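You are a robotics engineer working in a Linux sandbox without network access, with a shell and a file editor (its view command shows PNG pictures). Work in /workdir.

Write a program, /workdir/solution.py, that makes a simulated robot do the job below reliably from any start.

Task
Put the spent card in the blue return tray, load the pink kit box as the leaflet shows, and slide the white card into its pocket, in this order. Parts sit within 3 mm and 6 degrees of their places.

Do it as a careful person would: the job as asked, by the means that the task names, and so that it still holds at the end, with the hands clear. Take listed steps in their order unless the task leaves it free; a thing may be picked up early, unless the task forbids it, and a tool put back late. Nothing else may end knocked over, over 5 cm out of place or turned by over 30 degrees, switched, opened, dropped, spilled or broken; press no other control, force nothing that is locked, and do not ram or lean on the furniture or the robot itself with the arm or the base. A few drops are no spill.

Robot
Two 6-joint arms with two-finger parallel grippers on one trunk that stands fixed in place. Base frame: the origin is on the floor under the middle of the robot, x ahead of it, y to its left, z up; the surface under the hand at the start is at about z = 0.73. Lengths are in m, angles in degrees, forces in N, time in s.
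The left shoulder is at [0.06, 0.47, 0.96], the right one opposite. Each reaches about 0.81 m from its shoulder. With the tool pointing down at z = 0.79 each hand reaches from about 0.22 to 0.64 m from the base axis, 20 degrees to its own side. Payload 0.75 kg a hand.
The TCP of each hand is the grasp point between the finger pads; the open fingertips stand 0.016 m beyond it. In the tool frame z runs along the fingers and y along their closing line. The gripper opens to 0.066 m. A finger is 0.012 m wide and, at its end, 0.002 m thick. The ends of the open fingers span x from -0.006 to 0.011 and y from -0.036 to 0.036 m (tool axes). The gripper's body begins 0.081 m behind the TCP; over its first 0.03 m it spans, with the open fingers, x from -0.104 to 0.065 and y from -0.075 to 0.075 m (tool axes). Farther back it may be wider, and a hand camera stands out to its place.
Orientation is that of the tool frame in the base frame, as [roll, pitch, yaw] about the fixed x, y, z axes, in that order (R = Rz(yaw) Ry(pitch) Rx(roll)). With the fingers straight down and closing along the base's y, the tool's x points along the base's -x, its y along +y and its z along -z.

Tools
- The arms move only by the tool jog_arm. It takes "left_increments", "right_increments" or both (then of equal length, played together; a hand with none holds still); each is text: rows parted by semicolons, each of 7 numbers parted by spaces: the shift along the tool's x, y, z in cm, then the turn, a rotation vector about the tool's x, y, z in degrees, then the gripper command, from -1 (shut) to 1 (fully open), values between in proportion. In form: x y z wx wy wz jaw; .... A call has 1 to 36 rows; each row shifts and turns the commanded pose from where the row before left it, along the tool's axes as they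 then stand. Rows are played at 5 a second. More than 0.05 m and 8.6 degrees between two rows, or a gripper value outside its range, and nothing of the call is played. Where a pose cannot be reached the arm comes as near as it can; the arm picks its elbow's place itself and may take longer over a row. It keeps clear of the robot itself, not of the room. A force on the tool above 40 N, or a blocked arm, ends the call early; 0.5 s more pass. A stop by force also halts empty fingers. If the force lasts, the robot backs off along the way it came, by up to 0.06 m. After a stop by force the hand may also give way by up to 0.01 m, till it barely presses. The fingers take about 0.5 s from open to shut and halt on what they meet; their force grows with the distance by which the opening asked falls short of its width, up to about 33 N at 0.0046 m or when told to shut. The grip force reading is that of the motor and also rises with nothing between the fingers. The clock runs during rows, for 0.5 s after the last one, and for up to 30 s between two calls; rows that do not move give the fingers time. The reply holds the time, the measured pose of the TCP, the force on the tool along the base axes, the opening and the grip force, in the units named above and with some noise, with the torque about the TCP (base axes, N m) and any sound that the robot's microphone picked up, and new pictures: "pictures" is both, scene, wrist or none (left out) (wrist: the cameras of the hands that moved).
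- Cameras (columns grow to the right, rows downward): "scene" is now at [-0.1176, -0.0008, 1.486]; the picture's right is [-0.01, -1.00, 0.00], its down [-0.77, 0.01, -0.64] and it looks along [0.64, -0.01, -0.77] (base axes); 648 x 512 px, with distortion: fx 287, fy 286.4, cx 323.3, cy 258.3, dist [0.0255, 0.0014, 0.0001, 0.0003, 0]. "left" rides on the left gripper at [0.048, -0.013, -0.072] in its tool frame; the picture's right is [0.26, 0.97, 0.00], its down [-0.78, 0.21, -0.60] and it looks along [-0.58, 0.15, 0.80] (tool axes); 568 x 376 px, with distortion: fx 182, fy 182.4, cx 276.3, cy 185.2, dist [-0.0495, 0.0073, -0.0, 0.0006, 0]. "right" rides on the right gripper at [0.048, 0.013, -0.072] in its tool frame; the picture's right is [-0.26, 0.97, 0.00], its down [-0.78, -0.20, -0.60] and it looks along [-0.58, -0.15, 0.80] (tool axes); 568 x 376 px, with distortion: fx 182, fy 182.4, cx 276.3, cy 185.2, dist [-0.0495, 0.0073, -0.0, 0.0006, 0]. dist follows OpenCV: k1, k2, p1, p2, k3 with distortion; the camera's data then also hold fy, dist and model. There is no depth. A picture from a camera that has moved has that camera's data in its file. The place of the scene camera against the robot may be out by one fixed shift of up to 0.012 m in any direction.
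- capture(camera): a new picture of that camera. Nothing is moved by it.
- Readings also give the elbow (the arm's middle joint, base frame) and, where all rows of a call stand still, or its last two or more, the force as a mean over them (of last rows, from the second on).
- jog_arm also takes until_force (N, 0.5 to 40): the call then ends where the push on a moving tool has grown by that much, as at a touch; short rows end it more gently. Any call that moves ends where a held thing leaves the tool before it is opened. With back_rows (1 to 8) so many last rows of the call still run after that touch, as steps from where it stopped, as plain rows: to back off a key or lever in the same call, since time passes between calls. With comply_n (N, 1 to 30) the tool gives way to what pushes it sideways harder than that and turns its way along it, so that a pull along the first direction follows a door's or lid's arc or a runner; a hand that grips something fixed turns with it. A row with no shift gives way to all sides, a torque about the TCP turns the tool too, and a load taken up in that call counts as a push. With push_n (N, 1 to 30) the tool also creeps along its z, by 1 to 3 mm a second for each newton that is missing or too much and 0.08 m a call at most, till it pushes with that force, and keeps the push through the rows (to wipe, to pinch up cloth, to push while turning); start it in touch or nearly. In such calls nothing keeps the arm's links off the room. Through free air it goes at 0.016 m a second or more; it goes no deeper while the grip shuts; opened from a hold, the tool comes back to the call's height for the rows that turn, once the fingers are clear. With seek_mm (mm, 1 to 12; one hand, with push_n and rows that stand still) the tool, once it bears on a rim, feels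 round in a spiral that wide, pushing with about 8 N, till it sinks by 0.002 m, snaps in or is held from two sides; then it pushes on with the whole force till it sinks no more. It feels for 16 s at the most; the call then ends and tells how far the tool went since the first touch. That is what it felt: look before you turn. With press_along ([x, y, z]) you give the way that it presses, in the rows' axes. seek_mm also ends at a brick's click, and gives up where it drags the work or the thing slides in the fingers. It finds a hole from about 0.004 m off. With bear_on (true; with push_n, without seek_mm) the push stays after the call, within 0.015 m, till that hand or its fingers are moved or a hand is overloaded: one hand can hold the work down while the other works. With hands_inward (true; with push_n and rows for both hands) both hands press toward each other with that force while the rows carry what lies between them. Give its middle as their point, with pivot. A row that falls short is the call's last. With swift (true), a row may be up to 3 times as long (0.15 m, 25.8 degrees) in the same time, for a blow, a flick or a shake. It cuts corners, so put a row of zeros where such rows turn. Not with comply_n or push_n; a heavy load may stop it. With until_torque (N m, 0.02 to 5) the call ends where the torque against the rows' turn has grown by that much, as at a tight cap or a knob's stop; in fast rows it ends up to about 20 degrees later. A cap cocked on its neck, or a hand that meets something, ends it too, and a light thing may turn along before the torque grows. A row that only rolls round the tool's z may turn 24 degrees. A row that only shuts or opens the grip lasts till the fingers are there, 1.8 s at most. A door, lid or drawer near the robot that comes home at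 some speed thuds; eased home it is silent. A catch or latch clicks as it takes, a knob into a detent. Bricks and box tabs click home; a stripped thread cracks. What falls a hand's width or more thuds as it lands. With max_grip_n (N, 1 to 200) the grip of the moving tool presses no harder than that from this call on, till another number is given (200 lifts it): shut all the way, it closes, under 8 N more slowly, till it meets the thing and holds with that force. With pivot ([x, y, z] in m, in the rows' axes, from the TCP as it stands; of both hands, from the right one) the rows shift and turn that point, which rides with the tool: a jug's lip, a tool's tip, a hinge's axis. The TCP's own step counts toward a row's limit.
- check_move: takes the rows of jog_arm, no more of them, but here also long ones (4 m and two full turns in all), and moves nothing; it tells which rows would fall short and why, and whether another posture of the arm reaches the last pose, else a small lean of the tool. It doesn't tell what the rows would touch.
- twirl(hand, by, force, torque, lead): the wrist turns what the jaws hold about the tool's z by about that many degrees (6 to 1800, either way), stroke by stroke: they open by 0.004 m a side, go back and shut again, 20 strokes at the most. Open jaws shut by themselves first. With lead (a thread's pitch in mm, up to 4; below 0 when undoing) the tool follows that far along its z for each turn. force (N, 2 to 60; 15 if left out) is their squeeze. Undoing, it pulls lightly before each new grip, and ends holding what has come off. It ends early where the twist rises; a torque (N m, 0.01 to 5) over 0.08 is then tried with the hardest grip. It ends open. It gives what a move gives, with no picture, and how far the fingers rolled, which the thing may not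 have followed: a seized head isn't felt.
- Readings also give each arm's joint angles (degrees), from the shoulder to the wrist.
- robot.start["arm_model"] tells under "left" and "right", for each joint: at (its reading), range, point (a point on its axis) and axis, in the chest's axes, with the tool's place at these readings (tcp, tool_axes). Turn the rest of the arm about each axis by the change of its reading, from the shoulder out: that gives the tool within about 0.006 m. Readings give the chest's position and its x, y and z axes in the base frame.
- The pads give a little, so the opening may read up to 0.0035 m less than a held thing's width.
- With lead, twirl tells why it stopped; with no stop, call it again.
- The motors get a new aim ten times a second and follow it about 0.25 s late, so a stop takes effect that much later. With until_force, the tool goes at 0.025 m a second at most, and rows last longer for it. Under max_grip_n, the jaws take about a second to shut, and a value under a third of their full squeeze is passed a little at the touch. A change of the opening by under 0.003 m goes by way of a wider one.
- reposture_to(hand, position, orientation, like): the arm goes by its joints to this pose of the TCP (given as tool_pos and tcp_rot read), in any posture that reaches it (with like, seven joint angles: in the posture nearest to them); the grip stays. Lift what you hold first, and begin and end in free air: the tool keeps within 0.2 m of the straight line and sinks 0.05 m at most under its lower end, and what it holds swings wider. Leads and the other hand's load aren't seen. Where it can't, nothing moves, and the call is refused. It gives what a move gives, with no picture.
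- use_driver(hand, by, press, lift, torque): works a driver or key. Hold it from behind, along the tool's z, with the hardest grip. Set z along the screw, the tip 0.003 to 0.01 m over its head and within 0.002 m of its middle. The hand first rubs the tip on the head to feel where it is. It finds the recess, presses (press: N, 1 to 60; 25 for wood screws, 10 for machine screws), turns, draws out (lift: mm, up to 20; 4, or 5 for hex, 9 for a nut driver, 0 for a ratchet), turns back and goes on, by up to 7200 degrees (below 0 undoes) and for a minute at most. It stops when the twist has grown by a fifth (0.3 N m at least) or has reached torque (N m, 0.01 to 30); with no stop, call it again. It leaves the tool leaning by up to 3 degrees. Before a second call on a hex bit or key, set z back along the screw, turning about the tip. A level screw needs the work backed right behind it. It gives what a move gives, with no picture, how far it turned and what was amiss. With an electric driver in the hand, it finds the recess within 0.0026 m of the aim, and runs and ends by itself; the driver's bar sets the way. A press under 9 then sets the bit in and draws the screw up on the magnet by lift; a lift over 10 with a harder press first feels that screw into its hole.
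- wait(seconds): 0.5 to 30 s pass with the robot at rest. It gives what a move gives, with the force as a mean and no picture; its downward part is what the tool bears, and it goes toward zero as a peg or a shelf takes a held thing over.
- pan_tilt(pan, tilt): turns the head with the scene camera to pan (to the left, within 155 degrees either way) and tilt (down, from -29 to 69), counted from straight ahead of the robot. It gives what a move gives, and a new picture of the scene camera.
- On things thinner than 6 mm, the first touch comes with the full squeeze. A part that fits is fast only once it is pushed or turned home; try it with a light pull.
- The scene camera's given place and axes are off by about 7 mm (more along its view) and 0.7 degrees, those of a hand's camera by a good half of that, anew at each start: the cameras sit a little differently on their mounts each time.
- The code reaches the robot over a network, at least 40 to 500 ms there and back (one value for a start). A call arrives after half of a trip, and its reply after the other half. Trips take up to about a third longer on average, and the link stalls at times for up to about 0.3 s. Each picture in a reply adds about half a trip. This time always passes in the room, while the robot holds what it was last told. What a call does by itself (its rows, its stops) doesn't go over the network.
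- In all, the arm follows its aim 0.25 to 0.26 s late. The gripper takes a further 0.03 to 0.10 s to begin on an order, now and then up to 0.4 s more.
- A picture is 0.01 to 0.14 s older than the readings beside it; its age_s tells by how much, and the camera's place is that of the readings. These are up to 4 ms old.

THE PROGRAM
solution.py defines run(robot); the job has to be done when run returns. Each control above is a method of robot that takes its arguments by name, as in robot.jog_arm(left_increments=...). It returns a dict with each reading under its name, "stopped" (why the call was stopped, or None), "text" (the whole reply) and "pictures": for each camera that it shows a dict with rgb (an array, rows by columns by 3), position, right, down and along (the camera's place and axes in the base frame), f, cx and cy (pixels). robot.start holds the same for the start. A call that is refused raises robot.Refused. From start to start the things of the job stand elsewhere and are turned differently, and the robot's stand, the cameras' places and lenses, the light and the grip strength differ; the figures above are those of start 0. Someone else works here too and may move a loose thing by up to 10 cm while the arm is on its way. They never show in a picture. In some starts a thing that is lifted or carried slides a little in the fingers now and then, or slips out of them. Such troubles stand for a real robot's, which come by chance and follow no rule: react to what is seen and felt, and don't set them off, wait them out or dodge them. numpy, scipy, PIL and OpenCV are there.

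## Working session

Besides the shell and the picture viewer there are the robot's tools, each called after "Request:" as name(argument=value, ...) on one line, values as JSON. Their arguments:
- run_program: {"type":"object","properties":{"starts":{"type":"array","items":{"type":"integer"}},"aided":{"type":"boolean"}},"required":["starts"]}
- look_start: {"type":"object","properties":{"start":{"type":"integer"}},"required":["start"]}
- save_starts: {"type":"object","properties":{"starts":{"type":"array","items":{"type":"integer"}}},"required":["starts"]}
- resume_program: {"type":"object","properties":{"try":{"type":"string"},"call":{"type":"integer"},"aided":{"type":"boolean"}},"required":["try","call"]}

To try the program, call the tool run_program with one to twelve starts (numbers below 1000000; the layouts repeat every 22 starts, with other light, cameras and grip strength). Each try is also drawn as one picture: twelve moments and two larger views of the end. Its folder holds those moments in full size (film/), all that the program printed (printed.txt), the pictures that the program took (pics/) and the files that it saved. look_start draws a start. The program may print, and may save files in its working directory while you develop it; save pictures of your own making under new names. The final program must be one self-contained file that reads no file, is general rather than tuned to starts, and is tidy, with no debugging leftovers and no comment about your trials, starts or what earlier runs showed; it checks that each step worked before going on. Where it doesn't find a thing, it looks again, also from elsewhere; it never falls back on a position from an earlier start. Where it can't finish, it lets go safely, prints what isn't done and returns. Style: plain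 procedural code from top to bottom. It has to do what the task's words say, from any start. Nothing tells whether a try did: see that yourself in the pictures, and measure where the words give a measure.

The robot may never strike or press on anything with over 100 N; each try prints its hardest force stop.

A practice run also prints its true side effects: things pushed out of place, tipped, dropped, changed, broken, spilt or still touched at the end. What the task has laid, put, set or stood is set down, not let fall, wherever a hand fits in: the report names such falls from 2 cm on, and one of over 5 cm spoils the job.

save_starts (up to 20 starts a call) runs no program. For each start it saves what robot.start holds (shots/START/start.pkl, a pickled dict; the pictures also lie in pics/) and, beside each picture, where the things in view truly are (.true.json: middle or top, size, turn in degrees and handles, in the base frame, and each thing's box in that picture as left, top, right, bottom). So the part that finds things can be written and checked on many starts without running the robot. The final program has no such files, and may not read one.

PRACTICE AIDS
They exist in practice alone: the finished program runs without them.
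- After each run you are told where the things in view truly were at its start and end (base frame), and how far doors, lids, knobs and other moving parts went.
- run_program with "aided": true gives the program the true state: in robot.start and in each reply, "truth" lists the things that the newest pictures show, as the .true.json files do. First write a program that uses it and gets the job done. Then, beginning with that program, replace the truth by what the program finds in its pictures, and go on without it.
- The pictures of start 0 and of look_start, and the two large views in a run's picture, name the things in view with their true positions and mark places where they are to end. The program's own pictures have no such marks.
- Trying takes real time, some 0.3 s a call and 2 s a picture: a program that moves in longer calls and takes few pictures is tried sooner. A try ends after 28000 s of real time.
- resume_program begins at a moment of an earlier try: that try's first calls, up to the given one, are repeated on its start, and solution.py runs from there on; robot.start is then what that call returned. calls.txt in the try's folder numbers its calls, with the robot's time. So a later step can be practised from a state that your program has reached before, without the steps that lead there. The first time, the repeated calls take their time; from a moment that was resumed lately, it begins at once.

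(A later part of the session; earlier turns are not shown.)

```bash
cd /workdir; cat src/55_survey.py src/40_find.py
```

```text
# ---------------------------------------------------------------- surveying

CLEAR = 0.4
IN_SLOT = spread_of((2, 0.7, 0.7), (2, 0.1, 0.2))
IN_POCKET = shift(*POCKET) @ turn("z", 90)
PARTS_SIDE = (-0.32, -0.62), (0.2, 0.22)
LEVELS = [(0.002, (-0.3, -0.6), (0.2, 0.6)), (FOAM, (-0.135, -0.175), (0.135, 0.175))]
LOOKOUTS = [(-0.22, -0.42, 0.02), (-0.07, -0.42, 0.02), (0.08, -0.38, 0.02), (-0.1, -0.3, 0.02), (-0.23, -0.25, 0.02),
            (-0.24, -0.05, 0.02)]
MORE_LOOKOUTS = [(-0.07, -0.09, FOAM), (0.05, -0.08, FOAM), (-0.07, 0.09, FOAM), (0.05, 0.08, FOAM), (-0.24, 0.1, 0.02),
                 (-0.22, 0.3, 0.02), (0.05, 0.27, 0.02)]


def viewpoint(hand, target, reach, swing=0, lean=0):
    """A tool pose from which the hand's camera has the point in clear view, beside the fingers."""
    blocks, screen, best = obstacles(hand), stacked(box_walls()), (NO_GOOD, None)
    for far, aside, tilt in itertools.product((0, 0.04, 0.08, 0.13), range(-75, 76, 25), range(-30, 61, 15)):
        ray = apply(mount_of(hand), (reach + far) * unit(np.array([0, -0.42, 1])))
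        pose = shift(*target) @ pointing(heading_to(hand, target) + aside, tilt) @ shift(*-ray)
        q = joints_for(hand, pose)
        if q is None:
            continue
        merit = comfort(q) - 25 * far - ((aside - swing) / 35) ** 2 - ((tilt - lean) / 25) ** 2
        if merit > best[0] and clearance(hand, q, OPEN, blocks, load_of(hand)) > 0.025:
            merit -= 10 * hidden(np.array([target]) + [0, 0, 0.01], (pose @ mount_of(hand))[:3, 3], screen)[0]
            best = max(best, (merit, pose), key=lambda b: b[0])
    return best[1]


def look_at(hand, target, reach=0.24, swing=0, lean=0):
    """A list with a view of the point, or an empty one if the hand finds no place to look from."""
    pose = viewpoint(hand, target, reach, swing, lean)
    if pose is None:
        return []
    travel(hand, pose)
    return [look(hand)]


def look_round(points, reach, swing):
    """The head's view with the arms out of the way, and views of these points by the hand on their side."""
    for hand in HANDS:
        go_home(hand)
    views = [head_view()]
    for point in points:
        go_home(OTHER[hand_for(point)])
        views += look_at(hand_for(point), point, reach, swing)
    return views


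def hand_for(point):
    return "left" if point[1] > 0 else "right"


def colour_mask(view, colour):
    red, green, blue = view["image"].transpose(2, 0, 1)
    if colour == "blue":
        return (blue - red > 0.55 * (view["image"].mean(2) + 12)) & (blue > green) & (view["free"] > 0)
    return (np.minimum(red, green) - blue > 0.2 * (red + 15)) & (red > 0.95 * green) & (view["free"] > 0)


def share_of(views, colour, points):
    """How many of the points that show in the views have that colour, as a share."""
    hits = seen = 0
    for view in views:
        uv = pixels(view, points[~hidden(points, view["pose"][:3, 3], stacked(box_walls()))])[None]
        if uv.size:
            hits += look_up(colour_mask(view, colour).astype(np.float32), uv).sum()
            seen += look_up(view["free"], uv).sum()
    return hits / max(seen, 1)


def blue_patch(view, side):
    """The middle of what the head sees of blue on that side of the box."""
    rows, columns = np.nonzero(colour_mask(view, "blue"))
    points = on_level(view, np.column_stack([columns, rows]), 0.04) if len(rows) else np.zeros((0, 3))
    points = points[(np.abs(points[:, 0]) < 0.35) & (np.abs(points[:, 1] * side - 0.47) < 0.47 - OUTER[1])]
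    return np.median(points, 0) if len(points) > 20 else None


def fit_blue(views, points, near):
    """Shift and turn the points over the table till they lie on blue in all the views."""
    tries = np.array([[near[0], near[1], 0]])
    for metres, angle, blur in ((0.045, 2, 6), (0.015, 0.15, 3), (0.005, 0.05, 1.5), (0.002, 0.02, 1)):
        tries = np.vstack([tries, tries[DICE.integers(len(tries), size=4000)] + DICE.normal(size=(4000, 3)) * (metres, metres, angle)])
        flat = (points[:, 0] + 1j * points[:, 1]) * np.exp(1j * tries[:, 2:]) + tries[:, :1] + 1j * tries[:, 1:2]
        placed, merit = np.dstack([flat.real, flat.imag, np.broadcast_to(points[:, 2], flat.shape)]), 0
        for view in views:
            image = cv2.GaussianBlur((colour_mask(view, "blue") - 0.4 * view["free"]).astype(np.float32), (0, 0), blur)
            merit = merit + look_up(image, pixels(view, placed)).mean(1)
        tries = tries[np.argsort(-merit)[:25]]
    return shift(*tries[0, :2], 0) @ turn("z", tries[0, 2] / DEG)


def scan(views, kind, low, high, lie=shift(0, 0, 0.002), least=0.3):
    """The likeliest places of a thing in this region, each with how well its edges show there."""
    step, side = 0.0025, 16
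    counts = np.ceil((np.array(high) - low) / (step * side)).astype(int)
    cells = (np.array(list(itertools.product(range(side), repeat=2))) - (side - 1) / 2) * step
    moves = np.hstack([cells @ lie[:2, :3], np.zeros((len(cells), 3))])
    total, weight, screen = np.zeros(counts * side), np.full(counts * side, 0.25), screens()
    for view in views:
        score, trust = np.zeros((2, *total.shape), np.float32)
        for i, j in np.ndindex(*counts):
            pose = shift(*(low + (np.array([i, j]) + 0.5) * step * side), 0) @ lie
            ahead = apply(inverse(view["pose"]), pose[:3, 3])
            sharp = min(view["f"] / np.linalg.norm(ahead) / 700, 1)
            if ahead[2] > 0.45 * np.linalg.norm(ahead) and sharp > 0.3:
                sums, count = agreement(view, pose, model_of(kind, pose, screen), moves, 0.7 * (sharp > 0.5))
                tile = np.s_[i * side:(i + 1) * side, j * side:(j + 1) * side]
                score[tile], trust[tile] = sums.reshape(side, side) / max(count, 1), sharp * min(count / 80, 1) ** 2
        total += (0.9 * cv2.dilate(score, np.ones((3, 3))) + 0.1 * score) * trust
        weight += trust
    merit = total / weight
    peaks = np.argwhere((merit == cv2.dilate(merit, np.ones((11, 11)))) & (merit > least))
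    return [(merit[i, j], shift(*(low + (np.array([i, j]) + 0.5) * step), 0) @ lie) for i, j in peaks]


def resting_spread(thing, mm):
    """How far a thing at rest may be from where it is thought to be."""
    if thing["kind"] in ("tray", "stand"):
        return spread_of((mm, mm, 1.5), (0.2, 0.2, mm / 3))
    if thing["kind"] not in NESTS:
        return spread_of((mm, mm, 1.5), (1.5, 0.3, 0.5 + mm / 4))
    if lean_of(thing["pose"]) < 3:
        return spread_of((mm, mm, 2), 0.1)
    return spread_of(0.7 * mm, (1 + mm, 1 + mm, 0.1), shift(0, 0, size_of(thing)[2] / 2))


def locate(thing, views, spread):
    """Measure where a thing is. Tells whether it was there."""
    found = match_any_spin(views, thing["kind"], pose_of(thing), spread, screens(thing))
    #DBG dbg('  locate', thing["kind"], fmt(found["pose"]), 'moved', untwist(inverse(pose_of(thing)) @ found["pose"]) * [1e3, 1e3, 1e3, 57, 57, 57], found["seen"], '%.2f %.2f' % (found["share"], found["clear"]), world['res'][:2], 'w %.1f' % (arms[thing['hand']]['width'] * 1e3) if thing['at'] == 'hand' else '')
    if found["clear"] > CLEAR:
        thing["pose"] = inverse(tool_of(thing["hand"])) @ found["pose"] if thing["at"] == "hand" else found["pose"]
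    return found["clear"] > CLEAR


def in_stand(thing):
    return (thing["kind"] in ("divider", "white card") and thing["at"] == "rest" and count_of("stand") and lean_of(thing["pose"]) < 12
            and np.abs(apply(inverse(the("stand")["pose"]), thing["pose"][:3, 3])).max() < 0.06)


def locate_stand(views, mm):
    """Measure where the stand is, and with it the plates in it."""
    stand, plates = the("stand"), [thing for thing in things if in_stand(thing)]
    before = stand["pose"]
    found = locate(stand, views, resting_spread(stand, mm))
    for plate in plates:
        plate["pose"] = stand["pose"] @ inverse(before) @ plate["pose"]
    return found


def locate_at_rest(thing, views, mm):
    """A hand sees the plate that it reaches for edge on, so the stand or the box tells better where that is."""
    if in_stand(thing):
        return locate_stand(views, mm)
    return thing["pose"] is IN_POCKET or locate(thing, views, resting_spread(thing, mm))


def may_be_there(views, kind, pose):
    """Whether a part in this pose would be clear of all that is known, and has the right colour."""
    core = apply(pose, np.vstack([ring(0.007, z, ANY, 8)[:, :3] for z in (0.008, 0.017, 0.026)]))
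    taken = any(np.linalg.norm(middle_of(t) - core.mean(0)) < 0.024 for t in things if t["kind"] in NESTS)
    return (not taken and distance(core.mean(0)[None], stacked(fixtures())) > -0.002
            and (share_of(views, "yellow", core) > 0.45) == (kind == "stopper"))


def find_parts(views):
    """Add the standing parts that the views show and that are not yet known."""
    sightings = [(merit, kind, pose) for kind in NESTS if count_of(kind) < len(NESTS[kind])
                 for merit, pose in scan(views, kind, *PARTS_SIDE)]
    for merit, kind, pose in sorted(sightings, key=lambda s: -s[0]):
        if count_of(kind) == len(NESTS[kind]) or not may_be_there(views, kind, pose):
            continue
        core, spread = apply(pose, ring(0.007, 0.017, ANY, 8)[:, :3]), resting_spread(dict(kind=kind, pose=pose), 5)
        fits = [match_any_spin([view], kind, pose, spread, screens(), 400)
                for view in views if "hand" in view and look_up(view["free"], pixels(view, core)[None]).mean() > 0.7]
        best = max(fits, key=lambda f: f["clear"] * min(f["seen"], 90), default=dict(clear=0))
        #DBG dbg('  part?', kind, '%.2f' % merit, fmt(pose), '%.2f' % best["clear"], fmt(best.get("pose", pose)))
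        if best["clear"] > 0.45:
            add(kind, best["pose"])


def fallen_fits(views, kind, near, radius, count):
    """The best fits of a part that stands or lies anyhow within this radius of a point."""
    sightings, fits = [], []
    for (level, low, high), attitude in itertools.product(LEVELS, attitudes_of(kind)):
        low, high = np.maximum(low, near[:2] - radius), np.minimum(high, near[:2] + radius)
        if (low < high).all():
            sightings += scan(views, kind, low, high, resting(kind, attitude, np.array([0, 0, level])))
    for merit, pose in sorted(sightings, key=lambda s: -s[0]):
        middle = apply(pose, (0, 0, SIZES[kind][2] / 2))
        tried = sum(np.linalg.norm(f["middle"] - middle) < 0.02 for f in fits)
        if len(fits) < count and tried < 4 and may_be_there(views, kind, pose):
            close = [view for view in views if "hand" in view]
            found = match_any_spin(close, kind, pose, resting_spread(dict(kind=kind, pose=pose), 5), screens(), 600)
            unsteady = (lean_of(found["pose"]) - lean_of(pose)) / 40
            fits.append(dict(found, middle=middle, merit=found["clear"] * found["seen"] ** 0.3 / (1 + unsteady ** 2)))
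            #DBG dbg('  fallen?', kind, '%.2f' % merit, fmt(pose), '%.2f' % found["clear"], found["seen"], fmt(found["pose"]))
    return sorted(fits, key=lambda f: -f["merit"])


def search_part(kind):
    """Look for a part that was moved or has fallen: first near where it was lost, then everywhere."""
    near = world.get("lost at", np.zeros(3))
    for radius, swing in ((0.16, 0), (0.8, 30), (0.8, -30)):
        points = sorted(LOOKOUTS + MORE_LOOKOUTS, key=lambda p: np.linalg.norm(p[:2] - near[:2]))
        points = [p for k, p in enumerate(points) if k < 3 or np.linalg.norm(p[:2] - near[:2]) < radius]
        world["unseen"], seen = 0.06, []
        views = look_round(sorted(points, key=hand_for), 0.24, swing)
        world["unseen"] = 0
        for found in fallen_fits(views, kind, near, radius, 16):
            middle = found["middle"]
            if found["clear"] < 0.3 or len(seen) == 3 or any(np.linalg.norm(middle - other) < 0.03 for other in seen):
                continue
            seen.append(middle)
            go_home(OTHER[hand_for(middle)])
            world["unseen"] = 0.06
            close = [view for aside in (-35, 35) for view in look_at(hand_for(middle), middle, 0.17, aside)]
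            world["unseen"] = 0
            for best in fallen_fits(close, kind, middle, 0.02, 5)[:1]:
                if best["clear"] > 0.45:
                    return add(kind, best["pose"])
    raise DeadEnd(f"a {kind} is nowhere to be seen")


def find_tray(views, near):
    x, y, z = np.array(SIZES["tray"]) * (0.5, 0.5, 1) - 0.003
    pose = fit_blue(views, skin((-x, -y, 0.004), (x, y, z), 0.04), near)
    found = match([v for v in views if "hand" in v], "tray", pose, resting_spread(dict(kind="tray"), 6), screens())
    #DBG dbg('  tray', fmt(pose), fmt(found["pose"]), '%.2f' % found["clear"])
    if found["clear"] > 0.4:
        add("tray", found["pose"])


def find_stand(views, near):
    """Find the stand by its edges, with the blue dividers blanked, and then the plates in its slots."""
    close = [view for view in views if "hand" in view]
    bare = [dict(view, free=view["free"] * (1 - cv2.dilate(colour_mask(view, "blue").astype(np.float32), np.ones((5, 5)))))
            for view in close]
    sightings = [s for yaw in range(-90, 90, 4) for s in scan(bare, "stand", near[:2] - 0.1, near[:2] + 0.1, turn("z", yaw), 0.15)]
    fits = [match(bare, "stand", pose, resting_spread(dict(kind="stand"), 4), screens())
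            for _, pose in sorted(sightings, key=lambda s: -s[0])[:16]]
    #DBG dbg('  stand', [(fmt(f["pose"]), '%.2f' % f["clear"]) for f in sorted(fits, key=lambda f: -f["clear"])[:8:3]])
    for found in sorted(fits, key=lambda f: -f["clear"]):
        if found["clear"] > 0.5 and not count_of("stand"):
            add("stand", found["pose"])
            if not find_plates(close):
                things.pop()


def find_plates(views):
    """Add the plates that the stand holds, and tell whether there are any.

    A plate that is drawn out leaning away from the stand's middle jams, so each is taken as leaning a little toward it.
    """
    slots = [the("stand")["pose"] @ shift(0, y, 0.008) @ turn("x", 30 * y) for y in (0.05, 0, -0.05)]
    for kind in ("divider", "divider", "white card"):
        if count_of(kind) < COUNTS[kind]:
            clear = [match(views, kind, slot, IN_SLOT, screens())["clear"] for slot in slots]
            #DBG dbg('  plate', kind, '()', np.array(clear))
            if max(clear) > 0.5:
                add(kind, slots.pop(int(np.argmax(clear))))
    return len(slots) < 3


def survey_parts():
    """Look over the table for the parts, a second time from other places if need be."""
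    for swing, reach in ((0, 0.24), (40, 0.2)):
        if any(count_of(kind) < len(NESTS[kind]) for kind in NESTS):
            world["unseen"] = 0.06
            views = look_round(LOOKOUTS, reach, swing)
            world["unseen"] = 0
            find_parts(views)


def survey_blue(kind, hand, finder):
    """Find the tray or the stand: roughly by its blue from the head, then closely from the hand on its side."""
    for turned in (0, 25, -25):
        if count_of(kind):
            return
        views = look_round([], 0, 0)
        near = blue_patch(views[0], SIDE[hand])
        if near is None:
            near = np.array([0, 0.4 * SIDE[hand], 0.04])
        world["unseen"] = 0.105
        for swing in (-30, 30):
            views += look_at(hand, near, 0.28, swing + turned)
        world["unseen"] = 0
        finder(views, near)
    if not count_of(kind):
        raise Trouble(f"the {kind} is nowhere to be seen")


def search_plate(kind):
    """Look for a plate that is not where it was thought to be."""
    if kind == "spent card":
        views = [view for swing in (-30, 30) for view in look_at("right", POCKET, 0.24, swing, 30)]
        if views and match(views, kind, IN_POCKET, IN_SLOT, screens())["clear"] > CLEAR:
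            add(kind, IN_POCKET)
    else:
        things[:] = [t for t in things if t["kind"] != "stand" and not in_stand(t)]
        attempt(survey_blue, "stand", "left", find_stand)
    if count_of(kind) < COUNTS[kind]:
        raise DeadEnd(f"the {kind} is not where a hand can take it")


# ---------------------------------------------------------------- finding things

# The circles that show on each part: radius and height, a little inside the chamfered corners.
CIRCLES = {"pin": [(0.0148, 0.0003), (0.015, 0.0063), (0.0144, 0.007), (0.01, 0.0488), (0.009, 0.05)],
           "stopper": [(0.0135, 0.0002), (0.0135, 0.0118), (0.0112, 0.0335)],
           "bump stop": [(0.0198, 0.0003), (0.0195, 0.0297), (0.0037, 0.0457)]}
FLATS = np.array([(np.cos(a * DEG), np.sin(a * DEG)) for a in (30, 90, 150)])


def within_part(kind, points):
    inside = False
    for k, (radius, low, high) in enumerate(PIECES[kind]):
        flat = points[..., :2]
        out = np.abs(flat @ FLATS.T).max(-1) if (kind, k) == ("stopper", 0) else np.linalg.norm(flat, axis=-1)
        inside = inside | ((out < radius - 0.0005) & (points[..., 2] > low + 0.0005) & (points[..., 2] < high - 0.0005))
    return inside


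def part_edges(kind, eye):
    edges = [ring(radius, z, ANY, 12 if radius < 0.005 else 36, kind == "stopper" and z < 0.02) for radius, z in CIRCLES[kind]]
    for k, (radius, low, high) in enumerate(PIECES[kind]):
        if (kind, k) == ("stopper", 0):
            radius, angles = radius / np.cos(30 * DEG), np.arange(6) * 60 * DEG
        elif np.hypot(eye[0], eye[1]) > 1.5 * radius:
            angles = np.arctan2(eye[1], eye[0]) + np.array([1, -1]) * np.arccos(radius / np.hypot(eye[0], eye[1]))
        else:
            continue
        slant = np.hypot(eye[0], eye[1]) / np.linalg.norm(eye)
        for c, s in zip(np.cos(angles), np.sin(angles)):
            edges.append(segment((radius * c, radius * s, low + 0.001), (radius * c, radius * s, high - 0.001),
                                 (c, s, 0), ANY, int((high - low) * slant / 0.0025) + 1))
    edges = np.vstack(edges)
    rays = edges[:, :3] + np.geomspace(0.0015, 0.045, 12)[:, None, None] * unit(eye - edges[:, :3])
    edges = edges[~within_part(kind, rays).any(0)]
    # Rounded corners make a part look a little smaller than it is.
    edges[:, :3] += 0.015 * ((0, 0, SIZES[kind][2] / 2) - edges[:, :3])
    return edges


def block_edges(size, eye, kind):
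    """The outline of a block as seen from a point."""
    half, middle, edges = np.array(size) / 2, np.array([0, 0, size[2] / 2]), []
    for along, first, second in ((0, 1, 2), (1, 2, 0), (2, 0, 1)):
        for s, t in itertools.product((1, -1), (1, -1)):
            facing = [sign * (eye - middle)[axis] > half[axis] for sign, axis in ((s, first), (t, second))]
            if facing[0] != facing[1] and half[along] > 0.005:
                out = np.eye(3)[first] * s + np.eye(3)[second] * t
                end = np.eye(3)[along] * (half[along] - 0.004)
                edges.append(segment(middle + out * half - end, middle + out * half + end, out, kind, int(18 + 120 * half[along])))
    return np.vstack(edges)


def stand_edges(eye):
    """The outline of the stand's base and of the tops of its two slotted bars."""
    edges, bars = [block_edges((0.17, 0.15, 0.008), eye, ANY)], (0.07, -0.07)
    for x, s in itertools.product(bars, (1, -1)):
        edges += [segment((x + s * 0.01, -0.072, 0.03), (x + s * 0.01, 0.072, 0.03), (s, 0, 1), ANY, 24),
                  segment((x - 0.009, s * 0.0745, 0.03), (x + 0.009, s * 0.0745, 0.03), (0, s, 1), ANY, 6)]
    edges = np.vstack(edges)
    return edges[~hidden(edges[:, :3], eye, stacked([block((x - 0.009, -0.073, 0), (x + 0.009, 0.073, 0.029)) for x in bars]))]


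def hidden(points, eye, blocks):
    """Which points lie behind one of the blocks."""
    frames, halves = blocks
    start = frames[:, :3, :3] @ points.T + frames[:, :3, 3:]
    way = (frames[:, :3, :3] @ eye + frames[:, :3, 3])[:, :, None] - start + 1e-9
    a, b = (-halves[:, :, None] - start) / way, (halves[:, :, None] - start) / way
    return (np.maximum(np.minimum(a, b).max(1), 0) < np.minimum(np.maximum(a, b).min(1), 1)).any(0)


def screens(but=None):
    """The blocks that may hide a thing from a camera."""
    blocks = [block((-0.14, -0.19, 0), (0.14, 0.19, FOAM - 0.002)), block((-0.158, -0.112, 0.137), (-0.155, 0.112, 0.152))]
    blocks += [block((-0.158, y - 0.014, 0.137), (-0.155, y + 0.014, 0.178)) for y in (0.098, -0.098)] + box_walls()
    for thing in things:
        if thing is not but:
            blocks += blocks_of(thing, pose_of(thing))
    return stacked(blocks)


def model_of(kind, pose, blocks=None):
    """The edges of that kind of thing that show from a point, when it is near the pose. The plates count with their stand."""
    def model(eye, reach=None):
        if kind in NESTS:
            edges = part_edges(kind, eye)
        elif kind == "stand":
            edges = stand_edges(eye)
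        else:
            edges = block_edges(SIZES[kind], eye, BLUE if kind == "tray" else ANY)
        if blocks is not None:
            edges = edges[~hidden(apply(pose, edges[:, :3]), apply(pose, eye), blocks)]
        for plate in (thing for thing in things if kind == "stand" and in_stand(thing)):
            slot = apply(inverse(the("stand")["pose"]), plate["pose"][:3, 3])
            outline = model_of(plate["kind"], pose @ shift(*slot), screens(plate))(eye - slot)
            edges = np.vstack([edges, outline + np.r_[slot, np.zeros(7)]])
        return edges
    return model


def edge_field(view, blur):
    """For each pixel, how clear an edge is there and which way it runs, as a vector of twice its angle."""
    if ("field", blur) not in view:
        image = cv2.GaussianBlur(view["image"], (0, 0), 0.7)
        light = cv2.GaussianBlur(image.mean(2), (0, 0), 2)[..., None] + 15
        across, down = (cv2.Sobel(image, -1, dx, 1 - dx, scale=1 / 8) / light for dx in (1, 0))
        xx, yy, xy = (across * across).mean(2), (down * down).mean(2), (across * down).mean(2)
        field = np.dstack([xx - yy, 2 * xy]) * (cv2.erode(view["free"], np.ones((3, 3))) / (xx + yy + 0.022 ** 2))[..., None]
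        view["field", blur] = cv2.GaussianBlur(field, (0, 0), blur) if blur else field
    return view["field", blur]


def agreement(view, pose, model, moves, blur=0):
    """For each small move of the model, the sum of how well its edges lie on the picture's; and their number."""
    edges, _, normal, _ = drawn(view, pose, model(apply(inverse(pose), view["pose"][:3, 3])))
    if not len(edges):
        return np.zeros(len(moves)), 0
    swing = np.cross(moves[:, None, 3:], np.eye(3))
    relative = inverse(view["pose"]) @ pose
    turns = ((np.eye(3) + swing + swing @ swing / 2) @ relative[:3, :3].T).astype(np.float32)
    points = edges[:, :3].astype(np.float32) @ turns + apply(relative, moves[:, None, :3]).astype(np.float32)
    field = look_up(edge_field(view, blur), project(view, points))
    doubled = np.column_stack([normal[:, 0] ** 2 - normal[:, 1] ** 2, 2 * normal[:, 0] * normal[:, 1]])
    return (field * doubled).sum((1, 2)), len(edges)


def match(views, kind, guess, spread, blocks=None, draws=900):
    """Search around the guess for the pose that suits the pictures best, and refine it."""
    model, tries, shape = model_of(kind, guess, blocks), np.zeros((1, spread.shape[1])), (draws, spread.shape[1])
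    for width, share, blur in ((0.8, 1, 2.0), (1.5, 0.3, 2.0), (0.3, 0.7, 1.0), (0.1, 1, 0)):
        steps = np.clip(DICE.standard_t(4, shape), -4, 4) * (DICE.random(shape) < share) * width
        tries = np.vstack([tries, tries[DICE.integers(len(tries), size=draws)] + steps])
        sums = [agreement(view, guess, model, tries @ spread.T, blur) for view in views]
        merit = sum(s for s, _ in sums) / max(sum(n for _, n in sums), 1) - 0.02 * np.log1p(np.square(tries) / 5).sum(1)
        tries = tries[np.argsort(-merit)[:12]]
    found = fit(views, model, guess, spread, (3, 2, 2), guess @ twist(spread @ tries[0]))
    sums = [agreement(view, found["pose"], model_of(kind, found["pose"], blocks), np.zeros((1, 6))) for view in views]
    seen = sum(n for _, n in sums)
    return dict(found, seen=seen, clear=float(sum(s[0] for s, _ in sums)) / max(seen, 25))


def match_any_spin(views, kind, guess, spread, blocks=None, draws=900):
    """The same for a thing that may have spun about its axis, which shows on a stopper alone."""
    if kind != "stopper":
        return match(views, kind, guess, spread, blocks, draws)
    fits = []
    for spin in (0, 20, -20):
        turned = np.kron(np.eye(2), turn("z", -spin)[:3, :3]) @ spread
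        found = match(views, kind, guess @ turn("z", spin), np.column_stack([turned, np.eye(6)[5] * 6 * DEG]), blocks, draws)
        fits.append((found["clear"] + 0.03 * (spin == 0), found))
    return max(fits, key=lambda f: f[0])[1]
```

```bash
cd /workdir; cat src/10_base.py
```

```text
"""Swap the card of the kit box and load the box as its leaflet shows.

Places are 4 x 4 poses in the box's frame: the origin is on the table under the middle of the box,
x points away from the robot, y to the left, z up. Both arms are calibrated against the box with
their own cameras, and every later picture of the box refines that.
"""
import itertools
import math

import cv2
import numpy as np
from scipy.ndimage import gaussian_filter1d
from scipy.sparse.csgraph import dijkstra

DEG = np.pi / 180
SAME = np.eye(4)
HANDS = ("right", "left")
SIDE = {"left": 1, "right": -1}
OTHER = {"left": "right", "right": "left"}

# The arms.
UPPER_ARM = np.array([0.05955, 0, 0.3])
FOREARM, HAND, REACH = 0.3, 0.1997, 0.603
JOINT_LOW = np.array([-130, -80, 12, -168, 8, -170]) * DEG
JOINT_HIGH = np.array([130, 69.5, 165, 168, 122, 170]) * DEG
OPEN = 0.066
PAD = np.array([0.003, 0, 0.008])

# The box.
RIM, FOAM, SLOT_FLOOR = 0.187, 0.1056, 0.074
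POCKET = (-0.152, 0, 0.14)
OUTER, RIM_INNER, INNER = (0.1486, 0.198), (0.1364, 0.182), (0.1328, 0.173)
SLOTS = (0.055, -0.055)
NESTS = {"pin": [(0.07, 0.11), (0, 0.11), (-0.07, 0.11)],
         "stopper": [(0.07, 0), (0, 0), (-0.07, 0)],
         "bump stop": [(0.04, -0.11), (-0.04, -0.11)]}
NEST_FLOOR = {"pin": 0.094, "stopper": 0.097, "bump stop": 0.094}
NEST_RADIUS = {"pin": 0.0158, "stopper": 0.0149, "bump stop": 0.0209}

world = {}
arms = {}
things = []
DICE = np.random.default_rng(0)


class Trouble(Exception):
    """A step did not work."""


class DeadEnd(Exception):
    """The job cannot be finished."""


def attempt(step, *arguments):
    """Do a step and tell whether it worked; if not, say why."""
    try:
        step(*arguments)
    except (Trouble, world["robot"].Refused) as trouble:
        print(f"Setback: {trouble}.")
        world["troubles"].append(str(trouble))
        return False
    return True


# ---------------------------------------------------------------- poses and kinematics

def turn(axis, degrees):
    i, j = {"x": (1, 2), "y": (2, 0), "z": (0, 1)}[axis]
    out = SAME.copy()
    out[i, i] = out[j, j] = math.cos(degrees * DEG)
    out[j, i] = math.sin(degrees * DEG)
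    out[i, j] = -out[j, i]
    return out


def shift(x, y, z):
    out = SAME.copy()
    out[:3, 3] = x, y, z
    return out


def twist(v):
    """The pose of a shift and a rotation vector."""
    out = shift(*v[:3])
    out[:3, :3] = cv2.Rodrigues(np.array(v[3:], float))[0]
    return out


def untwist(pose):
    return np.r_[pose[:3, 3], cv2.Rodrigues(np.ascontiguousarray(pose[:3, :3]))[0].ravel()]


def inverse(pose):
    out = SAME.copy()
    out[:3, :3] = pose[:3, :3].T
    out[:3, 3] = -pose[:3, :3].T @ pose[:3, 3]
    return out


def apply(pose, points):
    return np.asarray(points, float) @ pose[:3, :3].T + pose[:3, 3]


def unit(v):
    return v / (np.linalg.norm(v, axis=-1, keepdims=True) + 1e-12)


def yaw_of(pose):
    return np.arctan2(pose[1, 0], pose[0, 0]) / DEG


def lean_of(pose):
    return np.arccos(np.clip(pose[2, 2], -1, 1)) / DEG


def angle_between(a, b):
    return np.linalg.norm(untwist(inverse(a) @ b)[3:]) / DEG


def pointing(heading, tilt):
    """The tool pointing down, then tilted forward along the heading."""
    return turn("z", heading) @ turn("y", 180 - tilt)


def blend(a, b, share):
    out = a @ twist(np.r_[0, 0, 0, untwist(inverse(a) @ b)[3:] * share])
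    out[:3, 3] = a[:3, 3] + share * (b[:3, 3] - a[:3, 3])
    return out


def chain(hand, q, root=SAME):
    """The tool's pose and the frames of the six joints at the angles q."""
    a = np.asarray(q) / DEG
    waist = root @ shift(*arms[hand]["shoulder"]) @ turn("z", a[0])
    upper = waist @ turn("y", a[1])
    elbow = upper @ shift(*UPPER_ARM) @ turn("y", a[2] - 90)
    fore = elbow @ shift(FOREARM, 0, 0) @ turn("x", a[3])
    wrist = fore @ turn("y", a[4])
    roll = wrist @ turn("x", a[5])
    return roll @ shift(HAND, 0, 0) @ turn("y", 90), (waist, upper, elbow, fore, wrist, roll)


def joint_twists(frames, about):
    """How each joint shifts the point `about` and turns it, as columns."""
    axes = np.array([f[:3, k] for f, k in zip(frames, (2, 1, 1, 0, 1, 0))])
    return np.vstack([np.cross(axes, about - np.array([f[:3, 3] for f in frames])).T, axes.T])


def solve_joints(hand, poses):
    """The joint angles of tool poses in the robot's frame; not numbers beyond the arm's reach."""
    x, y, z = np.moveaxis(poses[..., :3, 3] - HAND * poses[..., :3, 2] - arms[hand]["shoulder"], -1, 0)
    upper, crook = np.linalg.norm(UPPER_ARM), np.arctan2(UPPER_ARM[0], UPPER_ARM[2])
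    cos_bend = (x * x + y * y + z * z - upper ** 2 - FOREARM ** 2) / (2 * upper * FOREARM)
    bend, waist = np.arccos(np.where(np.abs(cos_bend) <= 1, cos_bend, np.nan)), np.arctan2(y, x)
    lift = np.arctan2(np.hypot(x, y), z) - crook - np.arctan2(FOREARM * np.sin(bend), upper + FOREARM * cos_bend)
    ahead, aside, up = np.moveaxis(poses[..., :3, :3], (-2, -1), (0, 1))
    ahead, aside = ahead * np.cos(waist) + aside * np.sin(waist), aside * np.cos(waist) - ahead * np.sin(waist)
    c, s = np.cos(lift + bend + crook), np.sin(lift + bend + crook)
    ahead, up = ahead * s + up * c, up * s - ahead * c
    return np.stack([waist, lift, bend + crook, np.arctan2(aside[2], -up[2]), np.arccos(np.clip(ahead[2], -1, 1)),
                     np.arctan2(ahead[1], -ahead[0])], -1)


def root_of(hand):
    return shift(*arms[hand]["cal"][:3]) @ world["base"]


def joint_errors(hand, q):
    cal = arms[hand]["cal"]
    return cal[3:9] + cal[9:15] * np.sin(q) + cal[15:21] * np.cos(q)


def true_chain(hand, q):
    return chain(hand, q + joint_errors(hand, q), root_of(hand))


def tool_of(hand):
    return true_chain(hand, arms[hand]["q"])[0]


def mount_of(hand):
    return twist(arms[hand]["cal"][21:]) @ arms[hand]["mount"]


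def postures(hand, poses):
    """The joint readings at which the tool truly is at these poses, and whether they are within the joints' ranges."""
    true = solve_joints(hand, inverse(root_of(hand)) @ poses)
    q = true - joint_errors(hand, true - joint_errors(hand, true))
    return q, ((q > JOINT_LOW) & (q < JOINT_HIGH)).all(-1)


def joints_for(hand, pose):
    q, reached = postures(hand, pose)
    return q if reached else None


def to_wrist(hand, pose):
    return pose[:3, 3] - HAND * pose[:3, 2] - apply(root_of(hand), arms[hand]["shoulder"])


def within_reach(hand, pose, reach=REACH):
    """The pose, drawn in toward the shoulder if the arm is too short for it."""
    w = to_wrist(hand, pose)
    excess = np.hypot(w[0], w[1]) - np.sqrt(max(reach ** 2 - w[2] ** 2, 0))
    return shift(*(-max(excess, 0) * unit(w[:2])), 0) @ pose


def heading_to(hand, point):
    w = np.asarray(point[:2]) - apply(root_of(hand), arms[hand]["shoulder"])[:2]
    return np.arctan2(w[1], w[0]) / DEG


# ---------------------------------------------------------------- readings

def read_pose(reply, hand):
    roll, pitch, yaw = reply[hand + "_tcp_rot"]
    return shift(*reply[hand + "_tool_pos"]) @ turn("z", yaw) @ turn("y", pitch) @ turn("x", roll)


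def note(reply):
    """Keep a reply's readings. The tool's position is read finer than the joints, so it refines them."""
    for hand in HANDS:
        if hand + "_joint angles" not in reply:
            continue
        q = np.array(reply[hand + "_joint angles"])[[0, 1, 3, 4, 5, 6]] * DEG
        q[[0, 3, 5]] *= -SIDE[hand]
        tool, frames = chain(hand, q)
        jac = joint_twists(frames, tool[:3, 3])[:3]
        miss = np.array(reply[hand + "_tool_pos"]) - tool[:3, 3]
        arms[hand]["q"] = q + jac.T @ np.linalg.solve(jac @ jac.T + 0.03 * np.eye(3), miss)
        arms[hand].update(width=reply[hand + "_grip_width"], joints=list(reply[hand + "_joint angles"]))
    return reply


def camera_pose(picture):
    u, _, v = np.linalg.svd(np.column_stack([picture["right"], picture["down"], picture["along"]]))
    out = shift(*picture["position"])
    out[:3, :3] = u @ v
    return out


def begin(robot):
    start = robot.start
    world.clear()
    world.update(robot=robot, base=np.eye(4), unseen=0.105, setbacks=0, troubles=[])
    things.clear()
    for hand in HANDS:
        pose = read_pose(start, hand)
        picture = robot.capture(camera=hand)["pictures"][hand]
        arms[hand] = dict(shoulder=np.array([0.06, 0.47 * SIDE[hand], 0.96]), command=pose, jaw=1.0,
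                          mount=inverse(pose) @ camera_pose(picture), cal=np.zeros(27), prior=np.zeros(27),
                          doubt=np.diag(CAL_SPREAD ** 2), sights=[], settled=False, held=None, lag=np.zeros((2, 6)),
                          unsure=True)
    note(start)
```

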